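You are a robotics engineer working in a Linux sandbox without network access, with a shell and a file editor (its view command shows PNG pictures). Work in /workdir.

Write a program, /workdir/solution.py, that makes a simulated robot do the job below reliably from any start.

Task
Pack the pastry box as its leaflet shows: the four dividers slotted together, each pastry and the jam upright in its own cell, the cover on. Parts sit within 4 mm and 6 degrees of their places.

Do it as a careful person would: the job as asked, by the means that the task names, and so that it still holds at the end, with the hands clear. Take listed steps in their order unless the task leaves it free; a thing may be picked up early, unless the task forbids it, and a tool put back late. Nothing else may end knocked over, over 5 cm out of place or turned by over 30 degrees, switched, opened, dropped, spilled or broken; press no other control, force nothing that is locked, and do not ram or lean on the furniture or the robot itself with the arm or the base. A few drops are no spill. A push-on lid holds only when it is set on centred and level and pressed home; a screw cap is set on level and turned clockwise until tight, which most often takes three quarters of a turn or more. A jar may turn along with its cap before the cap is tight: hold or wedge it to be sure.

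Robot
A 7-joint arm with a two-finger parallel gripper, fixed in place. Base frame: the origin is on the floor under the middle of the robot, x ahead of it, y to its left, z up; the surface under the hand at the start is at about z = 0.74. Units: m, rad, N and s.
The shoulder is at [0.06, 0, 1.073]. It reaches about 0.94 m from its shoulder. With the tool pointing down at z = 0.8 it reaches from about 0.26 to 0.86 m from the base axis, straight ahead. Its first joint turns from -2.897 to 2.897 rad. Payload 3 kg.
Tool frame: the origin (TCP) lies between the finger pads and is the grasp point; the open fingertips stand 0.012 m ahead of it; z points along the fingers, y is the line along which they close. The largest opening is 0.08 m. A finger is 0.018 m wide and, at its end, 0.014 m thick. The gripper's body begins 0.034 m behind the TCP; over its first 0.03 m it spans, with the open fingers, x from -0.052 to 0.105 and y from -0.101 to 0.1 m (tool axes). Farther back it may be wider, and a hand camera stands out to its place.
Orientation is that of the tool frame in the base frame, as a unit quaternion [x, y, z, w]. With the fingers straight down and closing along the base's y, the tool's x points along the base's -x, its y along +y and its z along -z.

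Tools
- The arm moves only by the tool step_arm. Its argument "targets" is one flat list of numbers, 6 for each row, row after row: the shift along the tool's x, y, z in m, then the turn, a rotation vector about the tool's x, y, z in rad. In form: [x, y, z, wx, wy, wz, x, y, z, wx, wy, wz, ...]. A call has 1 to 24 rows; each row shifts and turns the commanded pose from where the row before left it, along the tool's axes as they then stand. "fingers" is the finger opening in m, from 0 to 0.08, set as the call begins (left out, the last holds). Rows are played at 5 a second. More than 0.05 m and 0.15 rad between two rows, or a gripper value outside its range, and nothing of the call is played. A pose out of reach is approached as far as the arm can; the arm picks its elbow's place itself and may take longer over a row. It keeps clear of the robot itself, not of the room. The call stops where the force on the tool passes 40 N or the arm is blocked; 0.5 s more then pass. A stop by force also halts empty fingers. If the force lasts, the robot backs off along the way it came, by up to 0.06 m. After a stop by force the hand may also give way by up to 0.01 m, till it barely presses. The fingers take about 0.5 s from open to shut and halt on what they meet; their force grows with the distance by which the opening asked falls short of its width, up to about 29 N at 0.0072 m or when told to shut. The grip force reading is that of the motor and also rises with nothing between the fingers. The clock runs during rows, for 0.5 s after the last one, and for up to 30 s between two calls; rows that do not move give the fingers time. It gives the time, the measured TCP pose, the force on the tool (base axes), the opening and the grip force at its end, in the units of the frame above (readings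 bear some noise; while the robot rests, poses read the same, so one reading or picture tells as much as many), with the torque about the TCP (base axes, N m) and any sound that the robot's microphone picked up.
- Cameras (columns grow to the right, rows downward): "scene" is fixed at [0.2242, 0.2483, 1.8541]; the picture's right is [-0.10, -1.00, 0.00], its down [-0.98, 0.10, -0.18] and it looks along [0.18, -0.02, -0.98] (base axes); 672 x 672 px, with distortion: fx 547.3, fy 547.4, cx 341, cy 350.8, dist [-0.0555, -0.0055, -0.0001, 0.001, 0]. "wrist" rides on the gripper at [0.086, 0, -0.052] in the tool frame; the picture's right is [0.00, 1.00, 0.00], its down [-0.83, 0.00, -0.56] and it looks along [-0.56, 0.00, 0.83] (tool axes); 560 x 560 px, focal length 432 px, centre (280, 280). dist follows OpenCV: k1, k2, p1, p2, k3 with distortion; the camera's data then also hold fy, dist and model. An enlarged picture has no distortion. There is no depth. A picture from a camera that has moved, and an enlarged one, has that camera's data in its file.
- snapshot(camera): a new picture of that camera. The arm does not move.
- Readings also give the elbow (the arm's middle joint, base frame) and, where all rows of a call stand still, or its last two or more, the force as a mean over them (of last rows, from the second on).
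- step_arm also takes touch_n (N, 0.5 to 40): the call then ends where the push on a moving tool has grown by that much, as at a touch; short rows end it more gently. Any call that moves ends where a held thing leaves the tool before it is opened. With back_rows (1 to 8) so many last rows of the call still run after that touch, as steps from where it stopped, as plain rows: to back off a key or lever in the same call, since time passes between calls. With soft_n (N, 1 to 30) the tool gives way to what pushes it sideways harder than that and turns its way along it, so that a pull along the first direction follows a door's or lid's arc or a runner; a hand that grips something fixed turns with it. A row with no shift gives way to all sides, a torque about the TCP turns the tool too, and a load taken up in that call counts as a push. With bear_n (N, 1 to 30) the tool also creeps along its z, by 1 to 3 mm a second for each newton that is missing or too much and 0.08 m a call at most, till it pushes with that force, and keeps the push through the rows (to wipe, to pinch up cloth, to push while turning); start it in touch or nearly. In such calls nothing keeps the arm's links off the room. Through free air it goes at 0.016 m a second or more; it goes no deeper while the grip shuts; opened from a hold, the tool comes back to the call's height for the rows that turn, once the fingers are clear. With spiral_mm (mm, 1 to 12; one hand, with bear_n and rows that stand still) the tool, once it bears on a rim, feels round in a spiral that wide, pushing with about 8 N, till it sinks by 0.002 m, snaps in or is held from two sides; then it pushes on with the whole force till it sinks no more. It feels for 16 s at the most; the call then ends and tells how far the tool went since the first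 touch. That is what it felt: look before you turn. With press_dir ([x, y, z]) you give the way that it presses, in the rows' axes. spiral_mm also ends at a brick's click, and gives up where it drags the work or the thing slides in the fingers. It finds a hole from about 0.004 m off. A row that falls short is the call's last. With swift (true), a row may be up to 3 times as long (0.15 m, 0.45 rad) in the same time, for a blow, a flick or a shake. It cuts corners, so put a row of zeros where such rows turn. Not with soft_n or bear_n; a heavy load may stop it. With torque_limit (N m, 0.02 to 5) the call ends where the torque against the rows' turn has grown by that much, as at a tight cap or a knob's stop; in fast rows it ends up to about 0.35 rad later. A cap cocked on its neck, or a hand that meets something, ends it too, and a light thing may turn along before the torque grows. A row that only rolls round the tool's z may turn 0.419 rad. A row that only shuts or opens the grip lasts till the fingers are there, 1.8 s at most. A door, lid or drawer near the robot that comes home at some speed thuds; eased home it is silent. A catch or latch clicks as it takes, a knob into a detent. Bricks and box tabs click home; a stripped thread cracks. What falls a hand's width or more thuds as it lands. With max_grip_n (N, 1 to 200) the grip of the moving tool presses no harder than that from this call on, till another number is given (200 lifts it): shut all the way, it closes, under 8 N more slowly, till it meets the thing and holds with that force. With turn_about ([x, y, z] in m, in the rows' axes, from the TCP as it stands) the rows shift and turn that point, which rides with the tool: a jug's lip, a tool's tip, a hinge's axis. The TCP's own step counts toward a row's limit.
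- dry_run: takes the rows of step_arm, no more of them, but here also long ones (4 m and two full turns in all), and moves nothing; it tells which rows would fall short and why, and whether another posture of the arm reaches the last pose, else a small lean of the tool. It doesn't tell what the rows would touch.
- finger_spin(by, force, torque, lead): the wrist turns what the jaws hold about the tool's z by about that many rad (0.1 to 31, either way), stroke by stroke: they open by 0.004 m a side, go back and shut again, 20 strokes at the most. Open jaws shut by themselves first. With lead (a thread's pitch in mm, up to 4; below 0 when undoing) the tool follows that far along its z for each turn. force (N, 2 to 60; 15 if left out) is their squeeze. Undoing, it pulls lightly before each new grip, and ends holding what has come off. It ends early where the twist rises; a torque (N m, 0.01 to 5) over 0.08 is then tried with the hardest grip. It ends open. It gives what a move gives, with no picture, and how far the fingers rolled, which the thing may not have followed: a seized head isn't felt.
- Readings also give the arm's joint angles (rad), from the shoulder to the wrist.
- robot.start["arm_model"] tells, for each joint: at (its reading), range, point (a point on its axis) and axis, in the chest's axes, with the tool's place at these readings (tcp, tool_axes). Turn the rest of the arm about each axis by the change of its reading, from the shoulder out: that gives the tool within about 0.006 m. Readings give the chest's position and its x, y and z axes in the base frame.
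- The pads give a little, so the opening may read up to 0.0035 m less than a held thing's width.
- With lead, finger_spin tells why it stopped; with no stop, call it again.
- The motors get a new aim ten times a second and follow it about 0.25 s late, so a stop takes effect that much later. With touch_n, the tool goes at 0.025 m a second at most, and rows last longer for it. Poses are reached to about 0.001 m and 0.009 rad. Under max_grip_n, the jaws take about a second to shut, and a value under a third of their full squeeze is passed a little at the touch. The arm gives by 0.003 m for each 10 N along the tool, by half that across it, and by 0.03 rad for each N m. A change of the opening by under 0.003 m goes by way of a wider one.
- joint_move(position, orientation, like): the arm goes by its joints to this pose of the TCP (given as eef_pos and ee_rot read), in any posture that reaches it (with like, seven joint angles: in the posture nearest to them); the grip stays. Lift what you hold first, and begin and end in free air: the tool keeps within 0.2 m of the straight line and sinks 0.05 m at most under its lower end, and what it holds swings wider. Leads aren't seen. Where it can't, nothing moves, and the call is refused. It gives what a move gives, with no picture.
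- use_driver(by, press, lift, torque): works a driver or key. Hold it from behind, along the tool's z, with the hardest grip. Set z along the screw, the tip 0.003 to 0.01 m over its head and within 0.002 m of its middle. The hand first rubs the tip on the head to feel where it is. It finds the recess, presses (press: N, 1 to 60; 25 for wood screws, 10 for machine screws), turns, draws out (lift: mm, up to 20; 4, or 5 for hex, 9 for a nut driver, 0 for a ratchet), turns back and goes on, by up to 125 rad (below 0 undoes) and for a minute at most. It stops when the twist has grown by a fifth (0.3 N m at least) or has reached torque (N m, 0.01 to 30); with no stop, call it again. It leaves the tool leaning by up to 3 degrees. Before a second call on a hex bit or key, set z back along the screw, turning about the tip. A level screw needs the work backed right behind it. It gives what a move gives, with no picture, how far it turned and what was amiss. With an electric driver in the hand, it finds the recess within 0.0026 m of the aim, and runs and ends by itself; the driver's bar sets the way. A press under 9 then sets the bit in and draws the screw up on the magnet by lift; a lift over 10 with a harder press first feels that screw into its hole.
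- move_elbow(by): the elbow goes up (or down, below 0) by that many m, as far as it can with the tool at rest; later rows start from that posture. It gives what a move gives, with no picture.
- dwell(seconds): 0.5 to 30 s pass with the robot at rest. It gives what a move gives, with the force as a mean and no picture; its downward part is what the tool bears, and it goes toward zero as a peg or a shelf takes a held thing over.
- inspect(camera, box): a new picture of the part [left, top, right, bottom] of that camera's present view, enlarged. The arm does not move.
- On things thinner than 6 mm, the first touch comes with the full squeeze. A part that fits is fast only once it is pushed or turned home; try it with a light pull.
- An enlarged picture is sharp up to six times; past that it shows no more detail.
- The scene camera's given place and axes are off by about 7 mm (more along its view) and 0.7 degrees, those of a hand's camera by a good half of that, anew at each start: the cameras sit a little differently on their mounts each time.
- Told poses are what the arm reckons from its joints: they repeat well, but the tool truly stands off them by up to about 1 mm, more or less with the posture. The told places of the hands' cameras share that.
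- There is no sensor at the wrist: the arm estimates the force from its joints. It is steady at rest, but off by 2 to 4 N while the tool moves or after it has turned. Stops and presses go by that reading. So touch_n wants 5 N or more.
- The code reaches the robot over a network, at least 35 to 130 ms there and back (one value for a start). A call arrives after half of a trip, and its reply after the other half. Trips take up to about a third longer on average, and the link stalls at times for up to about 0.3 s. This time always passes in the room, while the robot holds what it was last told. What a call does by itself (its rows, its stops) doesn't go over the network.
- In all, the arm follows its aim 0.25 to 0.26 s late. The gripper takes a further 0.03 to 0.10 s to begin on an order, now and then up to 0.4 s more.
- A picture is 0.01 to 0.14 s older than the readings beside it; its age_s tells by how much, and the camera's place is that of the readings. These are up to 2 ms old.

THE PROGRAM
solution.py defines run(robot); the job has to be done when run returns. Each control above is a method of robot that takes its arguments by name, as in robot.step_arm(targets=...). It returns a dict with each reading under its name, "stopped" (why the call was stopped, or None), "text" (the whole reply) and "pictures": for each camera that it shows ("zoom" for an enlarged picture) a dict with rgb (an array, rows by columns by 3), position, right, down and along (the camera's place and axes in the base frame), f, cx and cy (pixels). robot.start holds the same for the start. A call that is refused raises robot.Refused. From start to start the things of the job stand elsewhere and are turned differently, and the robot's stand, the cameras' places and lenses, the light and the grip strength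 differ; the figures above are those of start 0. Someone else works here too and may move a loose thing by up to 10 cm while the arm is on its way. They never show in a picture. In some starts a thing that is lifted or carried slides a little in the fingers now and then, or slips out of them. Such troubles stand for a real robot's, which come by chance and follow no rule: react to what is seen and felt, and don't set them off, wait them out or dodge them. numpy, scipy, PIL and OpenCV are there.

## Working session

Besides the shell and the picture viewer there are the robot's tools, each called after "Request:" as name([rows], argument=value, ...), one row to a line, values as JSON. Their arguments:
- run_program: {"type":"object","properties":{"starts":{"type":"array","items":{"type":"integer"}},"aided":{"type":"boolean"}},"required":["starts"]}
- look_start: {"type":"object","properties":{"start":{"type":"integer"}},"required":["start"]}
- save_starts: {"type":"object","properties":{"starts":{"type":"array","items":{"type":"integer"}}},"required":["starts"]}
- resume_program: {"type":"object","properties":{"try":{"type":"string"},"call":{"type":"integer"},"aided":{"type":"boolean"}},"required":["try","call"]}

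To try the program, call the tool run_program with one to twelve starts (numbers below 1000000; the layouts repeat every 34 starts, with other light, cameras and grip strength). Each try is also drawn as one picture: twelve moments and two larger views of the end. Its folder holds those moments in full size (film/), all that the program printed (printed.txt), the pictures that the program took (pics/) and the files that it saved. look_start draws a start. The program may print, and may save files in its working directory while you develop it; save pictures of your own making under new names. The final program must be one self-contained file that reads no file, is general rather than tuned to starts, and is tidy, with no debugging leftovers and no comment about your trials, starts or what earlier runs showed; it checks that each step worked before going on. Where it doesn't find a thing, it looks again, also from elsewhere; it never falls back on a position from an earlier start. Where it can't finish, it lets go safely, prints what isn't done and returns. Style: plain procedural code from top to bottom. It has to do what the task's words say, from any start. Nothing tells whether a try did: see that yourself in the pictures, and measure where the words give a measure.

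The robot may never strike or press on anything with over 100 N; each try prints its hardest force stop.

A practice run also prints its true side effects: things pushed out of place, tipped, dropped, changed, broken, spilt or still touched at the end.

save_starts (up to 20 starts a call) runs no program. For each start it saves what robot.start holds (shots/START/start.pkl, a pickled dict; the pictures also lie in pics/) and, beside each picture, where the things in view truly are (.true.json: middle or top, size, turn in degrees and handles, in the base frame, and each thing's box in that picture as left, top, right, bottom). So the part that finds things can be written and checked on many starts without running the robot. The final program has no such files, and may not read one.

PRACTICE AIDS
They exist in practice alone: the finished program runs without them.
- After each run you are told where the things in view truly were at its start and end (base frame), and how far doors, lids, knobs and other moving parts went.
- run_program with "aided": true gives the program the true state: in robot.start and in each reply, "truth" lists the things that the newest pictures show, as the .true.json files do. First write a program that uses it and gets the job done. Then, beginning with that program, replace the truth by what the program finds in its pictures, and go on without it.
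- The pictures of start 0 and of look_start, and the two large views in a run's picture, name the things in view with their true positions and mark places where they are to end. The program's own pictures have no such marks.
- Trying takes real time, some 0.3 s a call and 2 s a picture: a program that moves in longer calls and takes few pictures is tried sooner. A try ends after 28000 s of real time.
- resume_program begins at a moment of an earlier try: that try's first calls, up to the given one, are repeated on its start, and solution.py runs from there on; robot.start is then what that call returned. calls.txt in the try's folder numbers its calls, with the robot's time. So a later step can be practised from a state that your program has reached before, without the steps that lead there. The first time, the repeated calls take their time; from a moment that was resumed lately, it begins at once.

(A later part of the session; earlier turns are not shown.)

```bash
cd /workdir && cat src/p1_geometry.py src/p2_models.py
```

```text
"""Packs the pastry box: long dividers, short dividers, three rows of pastries, cover.

Everything is found with the hand camera, by fitting models of the things to the edges in its
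pictures. Lengths are in metres, but the models' tables are written in millimetres.
"""
import functools
import itertools
from types import SimpleNamespace

import cv2
import numpy as np
from scipy import ndimage
from scipy.spatial import ConvexHull
from scipy.spatial.transform import Rotation

MM = 0.001
X, Y, Z = np.eye(3)
CORNERS = np.array(list(itertools.product((-1, 1), repeat=3)))


# ---------------------------------------------------------------- geometry

def turn(vector):
    return Rotation.from_rotvec(vector).as_matrix()


def turn_of(axes):
    return Rotation.from_matrix(axes).as_rotvec()


def pose(place=(0, 0, 0), axes=np.eye(3)):
    matrix = np.eye(4)
    matrix[:3, :3], matrix[:3, 3] = axes, place
    return matrix


def inverse(frame):
    return pose(-frame[:3, :3].T @ frame[:3, 3], frame[:3, :3].T)


def apply(frame, points):
    return np.asarray(points) @ frame[:3, :3].T + frame[:3, 3]


def shifted(frame, shift):
    return pose(frame[:3, 3] + shift, frame[:3, :3])


def turned_round(frame):
    return pose(frame[:3, 3], turn(np.pi * Z) @ frame[:3, :3])


def between(a, b, share):
    axes = turn(turn_of(a[:3, :3])) @ turn(share * turn_of(a[:3, :3].T @ b[:3, :3]))
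    return pose(a[:3, 3] + share * (b[:3, 3] - a[:3, 3]), axes)


def unit(vectors):
    return vectors / np.maximum(np.linalg.norm(vectors, axis=-1, keepdims=True), 1e-12)


def wrap(angle, period=2 * np.pi):
    return (angle + period / 2) % period - period / 2


def bearing(vector):
    return np.arctan2(vector[1], vector[0])


def level(angle):
    return np.array([np.cos(angle), np.sin(angle), 0.0])


def apart(a, b):
    """Distance and angle between two poses."""
    return np.linalg.norm(a[:3, 3] - b[:3, 3]), np.linalg.norm(turn_of(a[:3, :3].T @ b[:3, :3]))


def spread(a, b):
    """Distance between two poses as seen from above."""
    return np.linalg.norm(a[:2, 3] - b[:2, 3])


def swing(a, b):
    """The shortest turn that takes direction a to direction b."""
    axis = np.cross(a, b)
    return turn(unit(axis) * np.arctan2(np.linalg.norm(axis), a @ b))


def corners(frame, blocks):
    return apply(frame, (blocks[:, None, :3] + CORNERS * blocks[:, None, 3:]).reshape(-1, 3))


# ---------------------------------------------------------------- models of the things

# How brightness, redness and yellowness change across an edge, from the thing outward:
# three weights for the signed changes, three for changes either way.
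GREEN, BRIGHT, DARK, BAKED, PLAIN = range(5)
CONTRASTS = np.array([[0.2, 1.0, 0.0, 0.0, 0.0, 0.0],
                      [-1.0, 0.0, 0.0, 0.0, 0.0, 0.0],
                      [1.0, 0.0, 0.0, 0.0, 0.0, 0.0],
                      [0.0, -1.0, -0.15, 0.3, 0.0, 0.0],
                      [0.0, 0.0, 0.0, 0.8, 0.8, 0.1]], np.float32)
IS_GREEN, IS_BROWN, IS_PALE = range(3)

TABLE = 0.74
FLOOR = 3 * MM
INSIDE = np.array([93, 78]) * MM
CELL = np.array([63, 53, 0]) * MM
LARGE = ("leaflet", "box", "cover", "pan", "rack")
DIVIDERS = ("long divider", "short divider")
PASTRIES = ("croissant", "swirl", "chocolate roll", "brioche", "jam")
ROWS = (("croissant", "swirl", "chocolate roll"),
        ("brioche", "jam", "brioche"),
        ("chocolate roll", "swirl", "croissant"))
COUNTS = {"leaflet": 1, "box": 1, "cover": 1, "pan": 1, "rack": 1, "long divider": 2, "short divider": 2,
          "croissant": 2, "swirl": 2, "chocolate roll": 2, "brioche": 2, "jam": 1}

# How far a divider's slots are from its middle, and whether they open upward or downward in the box.
SLOTS = {"long divider": (31.5, 1), "short divider": (26.5, -1)}

# Spots of the print that are lighter than the spots half a turn from them.
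PRINTS = {"box": [(x, 0, 3) for x in (-64.5, -54, -38, -10.5, 59.5, 70)] + [(17, 51, 3), (17, -53, 3)],
          "cover": [(x, -59, 49.3) for x in range(-30, 31, 2)] + [(x, -34, 49.3) for x in range(-64, 65, 4)]}

# A pastry's top and foot: the height, and the ranges of how deep its dark lines are, how red and how yellow it is.
FACES = {"croissant": [(27, (0.08, 0.45), (0.28, 0.75), (0.3, 3)), (0, (0.05, 0.3), (0.28, 0.75), (0.3, 3))],
         "chocolate roll": [(29, (0.2, 3), (0.28, 0.75), (0.3, 3)), (0, (0.001, 0.1), (0.28, 0.75), (0.3, 3))],
         "swirl": [(29, (0.22, 3), (0.14, 0.5), (0.3, 3)), (0, (0.001, 0.08), (0.25, 0.6), (0.3, 3))],
         "brioche": [(28, (0.04, 0.35), (0.42, 0.85), (0.3, 3)), (0, (0.001, 0.2), (0.42, 0.85), (0.3, 3))],
         "jam": [(42, (0.001, 0.05), (-0.12, 0.45), (0.3, 3)), (0, (0.001, 0.14), (0.55, 3), (-1, 0.6))]}


def edge(a, b, out, contrast, step=7):
    """Rows of (point, tangent, outward direction, contrast) along a straight edge."""
    a, b = np.array(a, float), np.array(b, float)
    count = max(1, round(np.linalg.norm(b - a) / step))
    return [np.r_[(a + (b - a) * (i + 0.5) / count) * MM, unit(b - a), out, contrast]
            for i in range(count)]


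def outline(x, y, z, contrast, corner=0, side=1, step=7):
    """The four edges of a level rectangle with these half sizes."""
    rows = []
    for s in (-1, 1):
        rows += edge((s * x, corner - y, z), (s * x, y - corner, z), side * s * X, contrast, step)
        rows += edge((corner - x, s * y, z), (x - corner, s * y, z), side * s * Y, contrast, step)
    return rows


def curve(points, contrast, side=1):
    """Edge rows along a chain of points; outward is to its right, seen from above."""
    points = np.array(points, float)
    return [edge(a, b, side * unit(np.cross(b - a, Z)), contrast, 1e3)[0]
            for a, b in zip(points, points[1:])]


def ring(radius, z, count=32):
    return [radius * level(a) + z * Z for a in np.linspace(0, 2 * np.pi, count + 1)]


def slice_across(x, middle, width, height, slant=0):
    """A cross section of a rolled pastry: round above, flattened below."""
    angles = np.linspace(0, 2 * np.pi, 24, endpoint=False)
    rise = np.where(np.sin(angles) > 0, 0.62, 0.48) * np.sin(angles)
    across = width * np.cos(angles)
    return np.c_[x + slant * across, middle + across, height * np.maximum(0.38 + rise, 0)]


def patch(xs, ys, z, colour, weight):
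    """Rows of (point, colour, weight) over an area that has this colour, or lacks it."""
    return [(x * MM, y * MM, z * MM, colour, weight / (len(xs) * len(ys))) for x in xs for y in ys]


def baked(x, y, z):
    """A brown top of these half sizes, with nothing brown close around it."""
    inside = [(k * x * np.cos(a) * MM, k * y * np.sin(a) * MM, z * MM, IS_BROWN, 0.6 / 16)
              for k in (0.3, 0.7) for a in np.arange(8) * np.pi / 4]
    return inside + [((x + 14) * np.cos(a) * MM, (y + 14) * np.sin(a) * MM, z * MM, IS_BROWN, -0.4 / 12)
                     for a in np.arange(12) * np.pi / 6]


def model(blocks, edges=(), patches=(), lumps=(), rests=(np.eye(4),), period=np.pi, slack=0.4):
    """Blocks (middle, half size) fill a thing's room; lumps are convex pieces of its outline."""
    blocks = np.array(blocks, float) * MM
    return SimpleNamespace(blocks=blocks, edges=np.array(edges).reshape(-1, 10),
                           patches=np.array(patches).reshape(-1, 5),
                           lumps=[(np.vstack(points) * MM, contrast) for points, contrast in lumps],
                           rests=rests, period=period, slack=slack * MM,
                           size=np.max(np.abs(blocks[:, :2]) + blocks[:, 3:5]))


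def box_model():
    edges = outline(96, 81, 24.5, BRIGHT, 3) + outline(93, 78, 24.5, BRIGHT, 3, -1)
    edges += outline(102, 87, 1.8, GREEN, 3)
    blocks = [(0, 0, 1, 102, 87, 1)]
    for s in (-1, 1):
        blocks += [(s * 94.5, 0, 12.35, 1.5, 81, 12.35), (0, s * 79.5, 12.35, 96, 1.5, 12.35)]
        for e in (-1, 1):
            edges += edge((s * 31.5 + e * 0.8, -76, 3), (s * 31.5 + e * 0.8, 76, 3), e * X, DARK)
            edges += edge((-90, s * 26.5 + e * 0.8, 3), (90, s * 26.5 + e * 0.8, 3), e * Y, DARK)
    patches = patch((-63, 0, 63), (-67, -39, -13, 13, 39, 67), 3, IS_PALE, 0.3)
    return model(blocks, edges, patches)


def cover_model():
    edges = outline(100, 85, 49.3, GREEN, 3) + outline(100, 85, 0, GREEN, 3, step=14)
    edges += outline(90, 75, 49.3, BRIGHT, 10) + outline(88, 73, 49.3, BRIGHT, 10, -1)
    for x, y in itertools.product((-100, 100), (-85, 85)):
        edges += edge((x, y, 3), (x, y, 46), (x / 100, y / 85, 0), GREEN)
    patches = patch((-75, -50, 50, 75), (-62, -15, 15, 62), 49.3, IS_GREEN, 0.6)
    return model([(0, 0, 24.6, 100, 85, 24.6), (0, 0, 63.6, 40, 2.5, 14.4)], edges, patches)


def pan_model():
    edges = outline(121.7, 134.7, 23.3, PLAIN, 25) + outline(117.5, 130.5, 24, BRIGHT, 25, -1)
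    edges += outline(107.5, 120.5, 1.5, PLAIN, 20, step=14)
    blocks = []
    for s in (-1, 1):
        for x, z, wide, high in ((119.7, 22, 2.2, 1.5), (116.2, 16, 2.2, 5), (111.8, 6.5, 2.5, 5)):
            blocks += [(s * x, 0, z, wide, x + 1, high), (0, s * (x + 13), z, x - 12, wide, high)]
        blocks += [(s * 111.5, e * 124.5, 17, 5.5, 5.5, 7) for e in (-1, 1)]
    return model(blocks, edges, slack=0.8)


def rack_model():
    edges, blocks = [], [(0, 0, 1, 68, 62, 1)]
    for s in (-1, 1):
        edges += edge((-55, s * 62, 1.5), (55, s * 62, 1.5), s * Y, BAKED)
        for low, high in ((-62, -47), (-43, -17), (-13, 13), (17, 43), (47, 62)):
            blocks.append((s * 62, (low + high) / 2, 4, 6, (high - low) / 2, 4))
            edges += edge((s * 68, low, 8), (s * 68, high, 8), s * X, PLAIN, 5)
            edges += edge((s * 56, low, 8), (s * 56, high, 8), -s * X, PLAIN, 5)
            edges += edge((s * 56, low, 8), (s * 68, low, 8), -Y, PLAIN)
            edges += edge((s * 56, high, 8), (s * 68, high, 8), Y, PLAIN)
    patches = patch((-62, -20, 20, 62), (-56, -30, 0, 30, 56), 4, IS_BROWN, 0.7)
    patches += patch((-40, 0, 40), (-70, 70), 4, IS_BROWN, -0.2)
    patches += patch((-77, 77), (-30, 0, 30), 4, IS_BROWN, -0.2)
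    return model(blocks, edges, patches, slack=0.6)


def leaflet_model():
    """The board's own frame: the middle of its foot, with y running up its face."""
    edges = edge((-205, 0, 0), (205, 0, 0), -Y, BRIGHT)
    for s in (-1, 1):
        edges += edge((s * 210, 5, 0), (s * 210, 290, 0), s * X, BRIGHT)
    patches = patch((-190, -160, -20, 20, 170, 190), (15, 30), 0, IS_PALE, 0.3)
    patches += patch((-115, -100, -85, 80, 100, 120), (35, 50), 0, IS_GREEN, 0.6)
    patches += patch((-180, -20, 20, 180), (35, 50), 0, IS_GREEN, -0.6)
    return model([(0, 155, -12, 210, 155, 12)], edges, patches,
                 rests=[pose(axes=turn(np.radians(60) * X))], period=2 * np.pi, slack=0.8)


def divider_model(half, slot, slotted):
    """Its frame is at its middle, upright as in the box."""
    edges = []
    for s, e in itertools.product((-1, 1), (-1, 1)):
        spans = [(3 - half, half - 3)]
        if e == slotted:
            spans = [(3 - half, -slot - 4), (4 - slot, slot - 4), (slot + 4, half - 3)]
        for low, high in spans:
            edges += edge((low, s * 1.5, e * 10), (high, s * 1.5, e * 10), s * Y + e * Z, PLAIN)
        edges += edge((e * half, s * 1.5, -6), (e * half, s * 1.5, 9), e * X + s * Y, PLAIN, 3)
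        edges += (5 - 2 * s) * edge((e * half, -1.5, s * 10), (e * half, 1.5, s * 10), e * X + s * Z, PLAIN)
        for side in (-1, 1):
            x = e * slot + side * 1.7
            edges += edge((x, s * 1.5, slotted), (x, s * 1.5, slotted * 7), s * Y - side * X, PLAIN, 3)
        if slotted > 0:
            x = e * slot + s * 3.5
            edges += 2 * edge((x, -1.5, 10), (x, 1.5, 10), Z - s * X, PLAIN)
    patches = patch(np.linspace(12 - half, half - 12, 14), [0], 9, IS_BROWN, 0.5)
    patches += patch((3 - half, 7 - half, half - 7, half - 3), [0], 9, IS_BROWN, 0.4)
    patches += patch((-half - 9, -half - 4, half + 4, half + 9), [0], 9, IS_BROWN, -0.35)
    rests = [pose(10 * MM * Z), pose(1.5 * MM * Z, turn(np.pi / 2 * X))]
    return model([(0, 0, 0, half, 1.5, 10)], edges, patches, rests=rests)


def croissant_model():
    bands = ((6.1, 0.07, 0, 18.7, 31.2, 1), (11.3, 0.08, 0.5, 15.1, 26.5, 1.08), (16.5, 0.14, 1.6, 11.7, 20, 1.11),
             (20, 0.16, 3, 8.2, 16.3, 1.18), (23.5, 0.05, 4.8, 5.3, 10.8, 1.25), (27, 0, 7.3, 1.6, 5.3, 2.4))
    lumps, edges, near, lean = [], [], 0, 0
    for far, slant, middle, width, height, taper in bands:
        outer = slice_across(far, middle, width, height, slant)
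        inner = slice_across(near, middle - 0.3 * (taper - 1) * width, taper * width, taper * height, lean)
        for s in (-1, 1):
            lumps.append(([inner * (s, 1, 1), outer * (s, 1, 1)], BAKED))
            edges += curve(outer[1:12] * (s, 1, 1), PLAIN) if far < 21 else []
        near, lean = far, slant
    blocks = [(0, 0, 12, 7, 17, 12), (0, 0, 15, 7, 10, 15), (0, 1, 9, 16, 11, 9), (0, 5, 4, 25, 5, 4)]
    return model(blocks, edges, baked(23, 17, 18), lumps, period=2 * np.pi, slack=0.75)


def roll_model():
    sections = ((0, 1), (10, 0.99), (17, 0.94), (21, 0.85), (23.7, 0.62))
    lumps = [([slice_across(s * x, 0, 18.8 * k, 31 * k) + 13 * (1 - k) * Z
               for x, k in sections for s in (-1, 1)], BAKED)]
    edges = []
    for x, side in itertools.product((-11.7, 0, 11.7), (-1, 1)):
        stripe = slice_across(x + side * 1.0, 0, 19.1, 31.3)[3:10]
        edges += 2 * curve(stripe + 0.1 * stripe[:, 1:2] * X, DARK, -side)
    blocks = [(0, 0, 11, 22, 16.5, 11), (0, 0, 14.5, 20, 9, 14.5)]
    return model(blocks, edges, baked(24, 19, 18), lumps, slack=0.9)


def round_blocks(radius, low, high):
    return [(0, 0, (low + high) / 2, radius * a, radius * b, (high - low) / 2)
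            for a, b in ((0.9, 0.44), (0.71, 0.71), (0.44, 0.9))]


def swirl_model():
    lumps = [([ring(r, z) for r, z in ((19, 0), (20.7, 5), (21, 15), (20.3, 26.5), (18, 29))], BAKED)]
    return model(round_blocks(21, 0, 28), curve(ring(20.8, 26, 36), BRIGHT), baked(21, 21, 18), lumps,
                 period=0, slack=0.9)


def brioche_model():
    body = ((16.5, 0), (20.2, 13), (19.6, 17), (17, 21.5), (12.5, 25), (7, 27))
    knob = [ring(9.1 * np.cos(a), 30.8 + 8.2 * np.sin(a), 20) for a in np.linspace(-0.8, 1.4, 7)]
    lumps = [([ring(r, z) for r, z in body], BAKED), (knob, BAKED)]
    edges = curve(ring(19.8, 14.5, 24), BAKED)
    return model(round_blocks(20, 0, 17) + round_blocks(9, 17, 37), edges, baked(20, 20, 18), lumps,
                 period=0, slack=0.9)


def jam_model():
    lumps = [([ring(19, 0), ring(20, 2), ring(20, 30)], PLAIN),
             ([ring(19.5, 33), ring(19.5, 41), ring(18.6, 42)], PLAIN)]
    edges = curve(ring(19, 41.9, 24), PLAIN) + curve(ring(19.6, 33, 24), PLAIN)
    return model(round_blocks(20, 0, 41.5), edges, lumps=lumps, period=0, slack=0.7)


MODELS = {"box": box_model(), "cover": cover_model(), "pan": pan_model(), "rack": rack_model(),
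          "leaflet": leaflet_model(),
          "long divider": divider_model(92, *SLOTS["long divider"]),
          "short divider": divider_model(77, *SLOTS["short divider"]),
          "croissant": croissant_model(), "chocolate roll": roll_model(), "swirl": swirl_model(),
          "brioche": brioche_model(), "jam": jam_model()}


@functools.cache
def crust(kind):
    """Points all over the surface of a pastry."""
    faces = np.vstack([points[ConvexHull(points).simplices] for points, _ in MODELS[kind].lumps])
    shares = np.array([share for share in itertools.product(range(13), repeat=3) if sum(share) == 12]) / 12
    points = (shares @ faces).reshape(-1, 3)
    return points[np.unique(np.rint(points / (2.2 * MM)), axis=0, return_index=True)[1]]


def new_thing(kind, where):
    """The tag, which comes first, makes two things equal only if they are the same."""
    return SimpleNamespace(tag=object(), kind=kind, pose=where, match=0.0, seen=0.0, studied=False,
                           origin=None, spoilt=[])


def is_upright(thing):
    return thing.pose[2, 2] > 0.97


def is_flat(thing):
    return thing.kind in DIVIDERS and abs(thing.pose[2, 1]) > 0.9


def finger_blocks(gap):
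    blocks = []
    for s in (-1, 1):
        blocks += [(0, s * (gap / 2 + 7 * MM), 1.5 * MM, 9 * MM, 7 * MM, 10.5 * MM),
                   (0, s * (gap / 2 + 12 * MM), -13 * MM, 10 * MM, 8 * MM, 5 * MM),
                   (0, s * (gap / 2 + 17 * MM), -29 * MM, 10.5 * MM, 9.5 * MM, 11 * MM)]
    return np.array(blocks)
```

```bash
cd /workdir && cat src/p3_vision.py src/p4_search.py
```

```text
# ---------------------------------------------------------------- fitting models to pictures

MOUNT = pose((0.0864, 0, -0.0519), turn(-0.597 * Y) @ turn(np.pi / 2 * Z))
SLIDING = np.eye(6)[[0, 1, 5]]
FREE = np.eye(6)
GLARE = 5.25


def new_view(picture, tcp, gap):
    """A hand-camera picture with the tool pose at which it was taken."""
    told = Rotation.from_matrix(np.array([picture[k] for k in ("right", "down", "along")]).T).as_matrix()
    light = cv2.GaussianBlur(picture["rgb"].astype(np.float32), (0, 0), 0.6) + 8
    red, green, blue = np.log(light).transpose(2, 0, 1)
    maps = np.dstack([(red + green) / 2, red - green, green - blue])
    return SimpleNamespace(tool=pose(tcp, told @ MOUNT[:3, :3].T), gap=gap, f=picture["f"],
                           centre=np.array([picture["cx"], picture["cy"]]) - 0.5,
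                           maps=maps, usual=np.median(maps[:400:4, ::4], axis=(0, 1)))


def eye(job, view):
    return view.tool @ job.mount


def project(job, view, points):
    local = apply(inverse(eye(job, view)), points)
    return view.f * local[..., :2] / np.maximum(local[..., 2:], 1e-4) + view.centre


def sample(view, pixels):
    pixels = np.clip(pixels, -1, 2000).astype(np.float32)
    return cv2.remap(view.maps, pixels[..., 0], pixels[..., 1], cv2.INTER_LINEAR,
                     borderMode=cv2.BORDER_REPLICATE)


def behind(frame, blocks, points, camera):
    """Which points have one of these blocks between them and the camera."""
    start = apply(inverse(frame), points)[:, None] - blocks[:, :3]
    ray = (apply(inverse(frame), camera) - blocks[:, :3]) - start
    ray[np.abs(ray) < 1e-9] = 1e-9
    a, b = (-blocks[:, 3:] - start) / ray, (blocks[:, 3:] - start) / ray
    return (np.maximum(np.minimum(a, b).max(2), 0) < np.minimum(np.maximum(a, b).min(2), 1)).any(1)


def grown(blocks, by):
    return blocks + np.r_[0, 0, 0, by, by, by]


def in_sight(job, view, points, thing=None):
    """Which points are in the picture and not hidden by the fingers or by other known things."""
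    camera = eye(job, view)[:3, 3]
    pixels = project(job, view, points)
    clear = ((pixels > 4) & (pixels < np.array(view.maps.shape[1::-1]) - 5)).all(1)
    if clear.any():
        clear &= ~behind(view.tool, grown(finger_blocks(view.gap), job.doubt), points, camera)
        for other in job.things:
            if other is not thing and (np.linalg.norm(points[:, :2] - other.pose[:2, 3], axis=1).min()
                                       < 1.5 * MODELS[other.kind].size + 0.08):
                clear &= ~behind(other.pose, grown(MODELS[other.kind].blocks, -0.2 * MM), points, camera)
    return clear


def near_picture(job, view, thing):
    local = apply(inverse(eye(job, view)), thing.pose[:3, 3])
    return np.abs(local[:2]).max() < local[2] * view.centre[0] / view.f + 1.8 * MODELS[thing.kind].size


def contours(job, thing, view):
    """The outlines of the thing's lumps in a view, as pixel polygons with their points in space."""
    found = []
    for points, contrast in MODELS[thing.kind].lumps:
        points = apply(thing.pose, points)
        pixels = project(job, view, points).astype(np.float32)
        order = cv2.convexHull(pixels, returnPoints=False)[:, 0]
        found.append((pixels[order], points[order], contrast))
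    return found


def visible_edges(job, thing, view):
    """Edge rows of the thing, in the base frame, that the thing itself does not hide."""
    shape, camera = MODELS[thing.kind], eye(job, view)[:3, 3]
    rows = shape.edges.copy()
    rows[:, :3] = apply(thing.pose, rows[:, :3])
    rows[:, 3:9] = (rows[:, 3:9].reshape(-1, 3) @ thing.pose[:3, :3].T).reshape(-1, 6)
    rows = [rows[~behind(thing.pose, grown(shape.blocks, -0.3 * MM), rows[:, :3], camera)]]
    lumps = contours(job, thing, view)
    for polygon, points, contrast in lumps:
        loop = np.vstack([points, points[:1]])
        run = np.r_[0, np.cumsum(np.linalg.norm(np.cross(np.diff(loop, axis=0), unit(points - camera)), axis=1))]
        at = np.arange(0, run[-1], 2 * MM)
        spots, ahead, back = (np.c_[tuple(np.interp((at + d) % run[-1], run, loop[:, k]) for k in range(3))]
                              for d in (0, 0.5 * MM, -0.5 * MM))
        tangent = unit(ahead - back)
        out = unit(np.cross(tangent, spots - camera))
        out *= np.sign(np.sum(out * (spots - points.mean(0)), axis=1, keepdims=True))
        beside = project(job, view, spots + 0.7 * MM * out)
        free = [not any(other is not polygon and cv2.pointPolygonTest(other, tuple(p), False) > 0
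                        for other, _, _ in lumps) for p in beside]
        rows.append(np.c_[spots, tangent, out, np.full(len(at), contrast)][free])
    return np.vstack(rows)


def probe(job, thing, views, reach):
    """Looks across every visible edge of the thing for how strong an edge lies at each offset."""
    offsets = np.linspace(-reach, reach, 41)
    parts, share = [], 0
    for view in views:
        if not near_picture(job, view, thing):
            continue
        rows = visible_edges(job, thing, view)
        rays = rows[:, :3] - eye(job, view)[:3, 3]
        across = np.cross(rows[:, 3:6], unit(rays))
        keep = in_sight(job, view, rows[:, :3], thing) & (np.linalg.norm(across, axis=1) > 0.25)
        if not keep.any():
            continue
        share = max(share, keep.mean())
        rows, across = rows[keep], unit(across[keep])
        across *= np.where(np.sum(across * rows[:, 6:9], axis=1, keepdims=True) < 0, -1, 1)
        grain = np.linalg.norm(rays[keep], axis=1) / view.f
        here = project(job, view, rows[:, :3])
        normal = (project(job, view, rows[:, :3] + MM * across) - here) / MM
        along = (project(job, view, rows[:, :3] + MM * rows[:, 3:6]) - here) * 0.7
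        half = np.maximum(grain, max(reach / 16, MODELS[thing.kind].slack / 2))[:, None]
        change = 0
        for side, slide in itertools.product((-1, 1), (-1, 0, 1)):
            pixels = (here + slide * along)[:, None] + (offsets + side * half)[..., None] * normal[:, None]
            change = change + side * sample(view, pixels) / 3
        weights = CONTRASTS[rows[:, 9].astype(int)][:, None]
        strength = np.sum(np.dstack([change, np.abs(change)]) * weights, axis=2)
        parts.append((rows[:, :3], across, np.maximum(strength, 0), grain))
    if not parts:
        return None
    points, across, strength, grain = (np.concatenate(p) for p in zip(*parts))
    return SimpleNamespace(points=points, across=across, strength=strength, offsets=offsets, share=share,
                           noise=np.hypot(0.7 * grain, MODELS[thing.kind].slack))


def peaks(found):
    """Offset and strength of the best edge near each probed point."""
    offsets, strength = found.offsets, found.strength
    best = np.argmax((strength * (1 - 0.6 * (offsets / offsets[-1]) ** 2))[:, 1:-1], axis=1) + 1
    near = np.abs(np.arange(len(offsets)) - best[:, None]) <= 4
    top = strength[np.arange(len(best)), best]
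    mass = near * np.maximum(strength - 0.7 * top[:, None], 0) + 1e-9
    return mass @ offsets / mass.sum(1), top


def solve(slopes, offset, strength, noise, stiffness):
    """Robust least squares for the steps that bring the probed points onto their edges."""
    step = np.zeros(slopes.shape[1])
    for scale in (20, 6, 3, 1.5, 1, 1):
        miss = (offset - slopes @ step) / noise
        weight = strength ** 2 / (strength ** 2 + 0.01) / (1 + (miss / scale) ** 2) ** 2 / noise ** 2
        step = np.linalg.solve(slopes.T @ (slopes * weight[:, None]) + np.diag(stiffness),
                               slopes.T @ (weight * offset))
    return step


def vote(slopes, found):
    """The step, out of a grid of them, that puts the most points on an edge."""
    count, reach = slopes.shape[1], found.offsets[-1]
    ticks = {1: 33, 2: 25, 3: 13, 4: 7}.get(count, 5)
    steps = np.array(list(itertools.product(np.linspace(-1, 1, ticks), repeat=count))) * 0.75 * reach
    worth = ndimage.maximum_filter1d(found.strength / (found.strength + 0.15), 2 * (12 // ticks) + 1, axis=1)
    worth = ndimage.gaussian_filter1d(worth, 1.0, axis=1)
    pick = np.arange(0, len(worth), 1 + len(worth) // 700)
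    index = np.clip(np.rint(steps @ slopes[pick].T * (20 / reach) + 20).astype(int), 0, 40)
    return steps[np.argmax(worth[pick, index].mean(1) - 0.01 * np.sum((steps / reach) ** 2, axis=1))]


def slopes_of(found, origin):
    return np.c_[found.across, np.cross(found.points - origin, found.across)]


def moved(frame, twist, origin):
    axes = turn(twist[3:])
    return pose(origin + twist[:3] + axes @ (frame[:3, 3] - origin), axes @ frame[:3, :3])


def fit(job, thing, views, reach=4 * MM, ways=SLIDING, origin=None):
    """Moves the thing, in the given ways, onto the pictures' edges; notes how well it matches."""
    shape = MODELS[thing.kind]
    if not shape.period and thing.pose[2, 2] ** 2 > 0.99 and ways is SLIDING:
        ways = ways[:2]
    ways = ways * np.repeat([1, 1 / shape.size], 3)
    thing.match = thing.seen = 0.0
    fine = 2
    while fine >= 0:
        least = max(1.5 * MM, 2.5 * shape.slack)
        found = probe(job, thing, views, max(reach, least))
        if found is None or len(found.points) < 10:
            return thing
        centre = thing.pose[:3, 3] if origin is None else origin
        slopes = slopes_of(found, centre) @ ways.T
        if reach > least:
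            thing.pose = moved(thing.pose, vote(slopes, found) @ ways, centre)
            reach *= 0.45
        else:
            if fine and len(ways):
                step = solve(slopes, *peaks(found), found.noise, np.full(len(ways), MM ** -2))
                thing.pose = moved(thing.pose, step @ ways, centre)
            fine -= 1
    offset, strength = peaks(found)
    hits = np.minimum(strength / 0.12, 1) * np.exp(-0.5 * (offset / found.noise) ** 2)
    telling = (found.across @ thing.pose[:3, :3][:, np.abs(thing.pose[2, :3]) < 0.75]) ** 2
    thing.match = np.sqrt(hits.mean() * np.min(hits @ telling / (telling.sum(0) + 1)))
    thing.seen = found.share
    return thing


def likeness(job, thing, views):
    """From 0 to 1, how well the top and the foot of a pastry have the lines and the colour of its kind."""
    def facing(view):
        return unit(eye(job, view)[:3, 3] - spots[12, 12]) @ thing.pose[:3, 2] * (1 if height else -1)

    misses, steps = [], np.arange(-12, 13)
    for height, lines, redness, yellowness in FACES[thing.kind]:
        spots = apply(thing.pose, np.dstack([*np.meshgrid(steps, steps), np.full((25, 25), height)]) * MM)
        shown = [(view, sample(view, project(job, view, spots)).transpose(2, 0, 1)) for view in views
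                 if facing(view) > 0.35 and in_sight(job, view, spots[::8, ::8].reshape(-1, 3), thing).mean() > 0.9]
        if shown:
            view, (light, red, yellow) = max(shown, key=lambda it: facing(it[0]) - 3 * max(0, np.median(it[1][0]) - GLARE))
            depth = max(np.percentile(ndimage.grey_closing(light, (5, 5)) - light, 90), 0.002)
            red, yellow = np.median(red) - job.neutral[1], np.median(yellow) - job.neutral[2]
            miss = [np.log(depth / np.clip(depth, *lines)), (red - np.clip(red, *redness)) / 0.2,
                    (yellow - np.clip(yellow, *yellowness)) / 0.4]
            misses.append(np.linalg.norm(miss) * min(1, (facing(view) / 0.85) ** 2))
    return np.exp(-sum(misses)) if misses else 0.85


def read_heading(job, thing, views):
    """Turns the box or the cover half round if its print shows that it faces the other way."""
    spots, lighter = np.array(PRINTS[thing.kind]) * MM, 0
    for view in views:
        pair = apply(thing.pose, np.array([spots, spots * (-1, -1, 1)]))
        light = sample(view, project(job, view, pair))[..., 0]
        lighter += np.sum((light[0] - light[1])[in_sight(job, view, pair[0], thing)
                                                & in_sight(job, view, pair[1], thing)])
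    if lighter < 0:
        thing.pose = turned_round(thing.pose)


def read_slots(job, thing, views):
    """Turns a flat divider half round if its slots show along its other edge."""
    slot, side = SLOTS[thing.kind]
    spots = np.array([[(s * slot + aside, 0, side * z) for s in (-1, 1) for z in (3, 5, 7)]
                      for aside in (0, -6, 6)]) * MM
    clearer = 0
    for view in views:
        pair = np.array([apply(frame, spots) for frame in (thing.pose, turned_round(thing.pose))])
        if in_sight(job, view, pair.reshape(-1, 3), thing).mean() > 0.7:
            own, other = (sample(view, project(job, view, points)) for points in pair)
            clearer += np.abs(own[0] - own[1:].mean(0)).sum() - np.abs(other[0] - other[1:].mean(0)).sum()
    if clearer < 0:
        thing.pose = turned_round(thing.pose)


def calibrate(job, box, views):
    """Finds how the camera sits on its mount, and the counter's height, from views of the box."""
    twins = [fit(job, new_thing("box", box.pose), [view], 14 * MM) for view in views]
    pairs = [(view, twin.pose) for view, twin in zip(views, twins) if twin.match > 0.2 and twin.seen > 0.35]
    if len(pairs) < 5:
        return 0
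    for stage in range(7):
        slopes, parts = [], []
        for view, start in pairs:
            found = probe(job, new_thing("box", start), [view], (3 if stage < 3 else 1.5) * MM)
            lag = np.sum((apply(box.pose @ inverse(start), found.points) - found.points) * found.across, axis=1)
            camera = eye(job, view)
            own = slopes_of(found, camera[:3, 3]).reshape(-1, 3) @ camera[:3, :3]
            slopes.append(np.c_[slopes_of(found, box.pose[:3, 3])[:, [0, 1, 2, 5]], -own.reshape(-1, 6)])
            offset, strength = peaks(found)
            parts.append((offset - lag, strength, found.noise))
        step = solve(np.vstack(slopes), *(np.concatenate(p) for p in zip(*parts)), np.full(10, 1e4))
        box.pose = moved(box.pose, np.r_[step[:3], 0, 0, step[3]], box.pose[:3, 3])
        job.mount = job.mount @ pose(step[4:7], turn(step[7:]))
        agree = [fit(job, new_thing("box", box.pose), [view], 0, FREE[:0]).match for view, _ in pairs]
        pairs = [(view, box.pose) for (view, _), match in zip(pairs, agree)
                 if stage != 3 or match > 0.7 * np.median(agree)]
    job.table = box.pose[2, 3]
    return sum(match > 0.55 for match in agree)
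# ---------------------------------------------------------------- searching pictures for things

GRID = 2.5 * MM
WAIST = 16 * MM * Z


def open_pixels(job, view, hiders):
    """The part of a picture that neither the fingers nor these things cover."""
    mask = np.ones(view.maps.shape[:2], np.uint8)
    solids = [(view.tool, grown(finger_blocks(view.gap), job.doubt))]
    for frame, blocks in solids + [(thing.pose, MODELS[thing.kind].blocks) for thing in hiders]:
        for points in corners(frame, blocks).reshape(-1, 8, 3):
            if apply(inverse(eye(job, view)), points)[:, 2].min() > 5 * MM:
                cv2.fillConvexPoly(mask, cv2.convexHull(project(job, view, points).astype(np.int32)), 0)
< truncated lines 295-317 >
...v2.GaussianBlur(steep, (0, 0), 1.5) - cv2.GaussianBlur(steep, (0, 0), 6)


def slide_between(job, first, second):
    """How the held pastry has shifted and turned in the plane of the pads from one view to another."""
    def pattern(lines, slide):
        pixels = project(job, first, apply(first.tool @ slide, local)[None]).astype(np.float32)
        found = cv2.remap(lines, pixels, None, cv2.INTER_LINEAR)[0]
        return unit(found - found.mean())

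    points = skin(job, new_thing(job.held.kind, first.tool @ job.hold), first)
    local = apply(inverse(first.tool), points)
    local = local[in_sight(job, first, points, job.held) & in_sight(job, second, apply(second.tool, local), job.held)]
    if len(local) < 150:
        return np.eye(4)
    before, lines, best = pattern(fine_lines(first), np.eye(4)), fine_lines(second), np.zeros(3)
    for size, ticks in ((1.3, (4, 4, 9)), (0.5, (2, 2, 2)), (0.2, (2, 2, 2))):
        steps = best + size * np.array(list(itertools.product(*(range(-k, k + 1) for k in ticks))))
        slides = [pose((x * MM, 0, (z + 10) * MM), turn(0.05 * a * Y)) @ pose(-10 * MM * Z) for x, z, a in steps]
        alike = np.array([pattern(lines, slide) @ before for slide in slides])
        index = np.argmax(alike - 0.004 * np.linalg.norm(steps, axis=1))
        best = steps[index]
    return slides[index] if alike[index] > pattern(lines, np.eye(4)) @ before + 0.12 else np.eye(4)


def new_chart(job, views, middle, reach, hiders=()):
    """A square of the counter, to be drawn from above at any height out of these views."""
    count = int(2 * reach / GRID)
    return SimpleNamespace(views=views, masks=[open_pixels(job, view, hiders) for view in views],
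                           origin=np.array(middle[:2]) - count / 2 * GRID, count=count, layers={}, answers={})


def layer(job, chart, height):
    """Colours and their slopes on a level plane, each spot from the view that sees it most steeply."""
    if height not in chart.layers:
        steps = np.arange(chart.count) * GRID
        spots = np.dstack([*np.meshgrid(chart.origin[0] + steps, chart.origin[1] + steps),
                           np.full((chart.count,) * 2, job.table + height * MM)]).astype(np.float32)
        drawn, best = np.zeros((chart.count, chart.count, 9), np.float32), np.full(spots.shape[:2], np.inf)
        for view, mask in zip(chart.views, chart.masks):
            camera = eye(job, view)[:3, 3]
            pixels = np.clip(project(job, view, spots), -9, 2000).astype(np.float32)
            smooth = cv2.GaussianBlur(view.maps, (0, 0), 0.3 * GRID * view.f / (camera[2] - job.table))
            colours = cv2.remap(smooth, pixels, None, cv2.INTER_LINEAR)
            colours -= np.float32([view.usual[0], job.neutral[1], 0])
            far = np.hypot(spots[..., 0] - camera[0], spots[..., 1] - camera[1]) + 0.3 * camera[2]
            use = (cv2.remap(mask, pixels, None, cv2.INTER_NEAREST) > 0) & (far < best)
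            slopes = [cv2.Sobel(colours, cv2.CV_32F, *way, scale=0.25) for way in ((1, 0), (0, 1))]
            np.copyto(drawn, np.dstack([colours, *slopes]), where=use[..., None])
            best[use] = far[use]
        chart.layers[height] = np.ascontiguousarray(drawn.transpose(2, 0, 1)), np.isfinite(best)
    return chart.layers[height]


def has_colour(colour, light, redness):
    """From 0 to 1, given brightness and redness over what is usual in the picture."""
    return np.clip((-redness / 0.3 - 0.5, (redness - 0.08) / 0.15, light / 0.3 - 0.3)[colour], 0, 1)


def answer(job, chart, height, style, heading):
    """How well each spot shows an edge of this contrast and heading, or with no heading this colour."""
    key = height, style, heading
    if key not in chart.answers:
        drawn, known = layer(job, chart, height)
        if heading is None:
            worth = has_colour(style, drawn[0], drawn[1])
        else:
            c, s = np.float32(level(heading * np.pi / 12)[:2])
            across, along = c * drawn[3:6] + s * drawn[6:], c * drawn[6:] - s * drawn[3:6]
            weights = CONTRASTS[style]
            strength = (np.tensordot(weights[:3], across, 1) + np.tensordot(weights[3:], np.abs(across), 1)
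                        - 1.5 * np.tensordot(np.abs(weights[:3]) + weights[3:], np.abs(along), 1))
            worth = cv2.blur(cv2.dilate(np.clip(strength / 0.2, 0, 1), np.ones((3, 3))), (2, 2))
        chart.answers[key] = np.pad(np.uint8(100 * np.where(known, worth, 0.25)), 100, constant_values=25)
    return chart.answers[key]


def marks_of(job, kind, rest):
    """What a thing lying so shows from above: rows of (x, y, height, style, heading, weight)."""
    above = SimpleNamespace(tool=pose(Z, turn(np.pi * X)) @ inverse(job.mount), f=1000, centre=np.zeros(2))
    rows = visible_edges(job, new_thing(kind, rest), above)
    rows = rows[np.abs(rows[:, 5]) < 0.6]
    rows = rows[np.linspace(0, len(rows) - 1, min(len(rows), 90)).astype(int)]
    normal = np.cross(rows[:, 3:6], Z)
    normal *= np.where(np.sum(normal * rows[:, 6:9], axis=1, keepdims=True) < 0, -1, 1)
    patches = MODELS[kind].patches
    return np.vstack([np.c_[rows[:, :3], rows[:, 9], bearing(normal.T), np.full(len(rows), 1 / len(rows))],
                      np.c_[apply(rest, patches[:, :3]), patches[:, 3], np.full(len(patches), np.nan), patches[:, 4]]])


def sweep(job, chart, kind, rest, most):
    """The likeliest poses of such a thing on the chart, best first."""
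    shape, marks = MODELS[kind], marks_of(job, kind, rest)
    period = shape.period if abs(rest[2, 2]) > 0.99 else 2 * np.pi
    coarse = 6 if shape.size < 0.15 else 12
    heights = [int(h) for h in np.rint(marks[:, 2] / MM / coarse) * coarse]
    best, facing = np.full((chart.count,) * 2, -np.inf, np.float32), np.zeros((chart.count,) * 2)
    for angle in np.linspace(0, period, max(1, int(period * shape.size / (5 * MM))), endpoint=False):
        cells = np.clip(np.rint(marks[:, :2] @ turn(angle * Z)[:2, :2].T / GRID), -100, 100).astype(int) + 100
        score = np.zeros_like(best)
        for weight in np.unique(marks[:, 5]):
            total = np.zeros(best.shape, np.uint16)
            for i in np.nonzero(marks[:, 5] == weight)[0]:
                heading = None if np.isnan(marks[i, 4]) else round((marks[i, 4] + angle) * 12 / np.pi) % 24
                x, y = cells[i]
                total += answer(job, chart, heights[i], int(marks[i, 3]), heading)[y:y + chart.count, x:x + chart.count]
            score += total * np.float32(weight / 100)
        facing[score > best] = angle
        best = np.maximum(best, score)
    found = []
    ys, xs = np.nonzero(best == ndimage.maximum_filter(best, 9))
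    for i in np.argsort(-best[ys, xs]):
        place = np.r_[chart.origin + GRID * np.array([xs[i], ys[i]]), job.table]
        thing = new_thing(kind, pose(place, turn(facing[ys[i], xs[i]] * Z)) @ rest)
        thing.score = best[ys[i], xs[i]] / np.maximum(marks[:, 5], 0).sum()
        if all(spread(thing.pose, other.pose) > 12 * MM for other in found):
            found.append(thing)
        if len(found) == most:
            break
    return found


def missing(job, kind):
    return COUNTS[kind] - sum(thing.kind == kind for thing in job.things)


def known(job, kind):
    return next((thing for thing in job.things if thing.kind == kind), None)


def ground(job, place):
    """The height of what a thing at this place stands on."""
    for kind, half, height in (("box", (93, 78), 3), ("pan", (115, 128), 1.3), ("rack", (68, 62), 2)):
        holder = known(job, kind)
        if holder and np.all(np.abs(apply(inverse(holder.pose), place)[:2]) < np.array(half) * MM):
            return job.table + height * MM
    return job.table


def settle(job, thing):
    """Sets a part's height by what it stands on."""
    if thing.kind in DIVIDERS + PASTRIES:
        rest = max(MODELS[thing.kind].rests, key=lambda rest: rest[2, :3] @ thing.pose[2, :3])
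        thing.pose = shifted(thing.pose, (ground(job, thing.pose[:3, 3]) + rest[2, 3] - thing.pose[2, 3]) * Z)
    return thing


def judge(job, thing, views, reach, ways=SLIDING):
    """Fits a pastry, and lowers its match as far as its top looks unlike its kind."""
    fit(job, thing, views, reach, ways, apply(thing.pose, WAIST))
    thing.match *= likeness(job, thing, views)
    return thing


def fit_large(job, thing, views):
    """Until the camera is calibrated the views disagree, and the best of them judges the match."""
    fit(job, fit(job, thing, views, 20 * MM), views, 6 * MM)
    if job.doubt > MM and thing.seen:
        twins = [fit(job, new_thing(thing.kind, thing.pose), [view], 10 * MM) for view in views]
        thing.match = max(twin.match * min(1, twin.seen / (0.8 * thing.seen)) for twin in twins)
    return thing


def upright_at(job, views, place, kind):
    """Upright pastries of this kind, facing every way, fitted to what lies at this place."""
    guesses = [settle(job, new_thing(kind, pose(place, turn(angle * Z))))
               for angle in np.arange(0, max(MODELS[kind].period, 0.1), np.pi / 4)]
    return [judge(job, guess, views, 9 * MM) for guess in guesses if likeness(job, guess, views) > 0.45]


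def filling(job, thing, views):
    """From a half to 1, how far every baked lump of a pastry shows brown within its outline."""
    shares = [1]
    for points, contrast in MODELS[thing.kind].lumps:
        inner = apply(thing.pose, 0.7 * points[::5] + 0.3 * points.mean(0))
        brown = [has_colour(IS_BROWN, 0, sample(view, project(job, view, inner)[None])[0, :, 1] - job.neutral[1] - 0.12)
                 for view in views]
        shares.append(np.mean(brown) if contrast == BAKED else 1)
    return 0.5 + 0.5 * min(shares)


def roll_in(job, thing, views, reaches):
    """Turns and shifts a pastry from far off onto the strongest edges near its outline."""
    stiffness = np.repeat([1, MODELS[thing.kind].size ** 2], 3) / (8 * MM) ** 2
    for reach in np.array(reaches) * MM:
        found, middle = probe(job, thing, views, reach), apply(thing.pose, WAIST)
        if found is None:
            break
        offset, strength = peaks(found)
        step = solve(slopes_of(found, middle), offset, strength, np.full(len(offset), reach / 3), stiffness)
        thing.pose = moved(thing.pose, step, middle)
        thing.match = np.mean(np.minimum(strength / 0.12, 1) * np.exp(-8 * (offset / reach) ** 2))
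    thing.match *= likeness(job, thing, views) ** 0.3 * filling(job, thing, views)
    return thing


def lying_at(job, views, place, kind):
    """Pastries of this kind, tipped every way, fitted to what lies at this place; the best first."""
    def best(guesses):
        return sorted(guesses, key=lambda guess: -guess.match)

    middle, guesses = np.r_[place[:2], ground(job, place) + 0.02], []
    for reaches in ((14, 10, 8, 6), (8, 8, 6, 6)):
        guesses += [roll_in(job, new_thing(kind, pose(middle, axes) @ pose(-WAIST)), views, reaches)
                    for axes in Rotation.create_group("I").as_matrix()]
        middle = apply(best(guesses)[0].pose, WAIST)
    guesses = [roll_in(job, guess, views, (6, 6, 4, 4)) for guess in best(guesses)[:16]]
    guesses = [judge(job, guess, views, 0, FREE) for guess in best(guesses)[:8]]
    for guess in guesses:
        guess.match *= filling(job, guess, views)
    return best(guess for guess in guesses
                if -4 * MM < apply(guess.pose, crust(kind))[:, 2].min() - ground(job, place) < 30 * MM)


def admit(job, guesses, least):
    """Adds the best of these guesses to the known things, as far as such things are missing."""
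    for guess in sorted(guesses, key=lambda guess: -credit(job, guess)):
        mates = [other for other in job.things if guess.kind in DIVIDERS and other.kind in DIVIDERS]
        overlap = -room_of(job, guess.pose, MODELS[guess.kind].blocks, mates)
        if (credit(job, guess) > least and missing(job, guess.kind)
                and guess.seen > (0.25 if guess.kind in LARGE else 0.45)
                and overlap < (2.5 if guess.kind in DIVIDERS else 6 if is_upright(guess) else 9) * MM
                and not any(alongside(guess, other) for other in mates)):
            job.things.append(guess)


def credit(job, guess):
    """A guess's match, lowered where it lies far from the other things of the job."""
    holder = (guess.kind in PASTRIES and known(job, "pan")) or known(job, "box")
    return guess.match - (2 * max(0, spread(holder.pose, guess.pose) - 0.46) if holder else 0)


def alongside(a, b):
    """Whether two dividers would be much the same piece."""
    local = inverse(a.pose) @ b.pose
    return abs(local[0, 0]) > 0.9 and abs(local[0, 3]) < 0.12 and np.hypot(*local[1:3, 3]) < 9 * MM


def pastry_spots(job, chart):
    """Places on the chart where something like a pastry lies and none is known, the likeliest first."""
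    spots = [spot for kind in ("brioche", "jam", "chocolate roll") for spot in sweep(job, chart, kind, np.eye(4), 14)]
    taken, found = [thing.pose @ pose(WAIST) for thing in job.things if thing.kind in PASTRIES], []
    for spot in sorted(spots, key=lambda spot: -spot.score):
        if all(spread(spot.pose, place) > 12 * MM for place in taken):
            taken.append(spot.pose)
            found.append(spot)
    return found


def find_dividers(job, chart, kinds):
    guesses = []
    for lying, least in enumerate((0.78, 0.68)):
        guesses += [fit(job, settle(job, guess), chart.views, 9 * MM) for kind in kinds if missing(job, kind)
                    for guess in sweep(job, chart, kind, MODELS[kind].rests[lying], 12)]
        admit(job, guesses, least)


def find_pastries(job, chart, kinds):
    """Finds upright pastries; those that were lost may have fallen over and need a closer look."""
    kinds = [kind for kind in kinds if all(thing.kind != kind for thing in job.lost)]
    admit(job, [guess for spot in pastry_spots(job, chart) if spot.score > 0.6
                for kind in kinds for guess in upright_at(job, chart.views, spot.pose[:3, 3], kind)], 0.7)


def discover(job, views, middle, reach, kinds):
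    """Searches the views for the missing things of these kinds, from the large to the small."""
    chart = new_chart(job, views, middle, reach)
    for kind in (kind for kind in LARGE if kind in kinds and missing(job, kind)):
        guesses = sweep(job, chart, kind, MODELS[kind].rests[0], 4)
        admit(job, [fit_large(job, guess, views) for guess in guesses if guess.score > 0.5], 0.6)
        if kind == "cover" and known(job, kind):
            read_heading(job, known(job, kind), views)
    chart = new_chart(job, views, middle, reach, [t for t in job.things if t.kind in ("leaflet", "cover")])
    for find, family in ((find_dividers, DIVIDERS), (find_pastries, PASTRIES)):
        if wanted := [kind for kind in family if kind in kinds and missing(job, kind)]:
            find(job, chart, wanted)
    return chart
```

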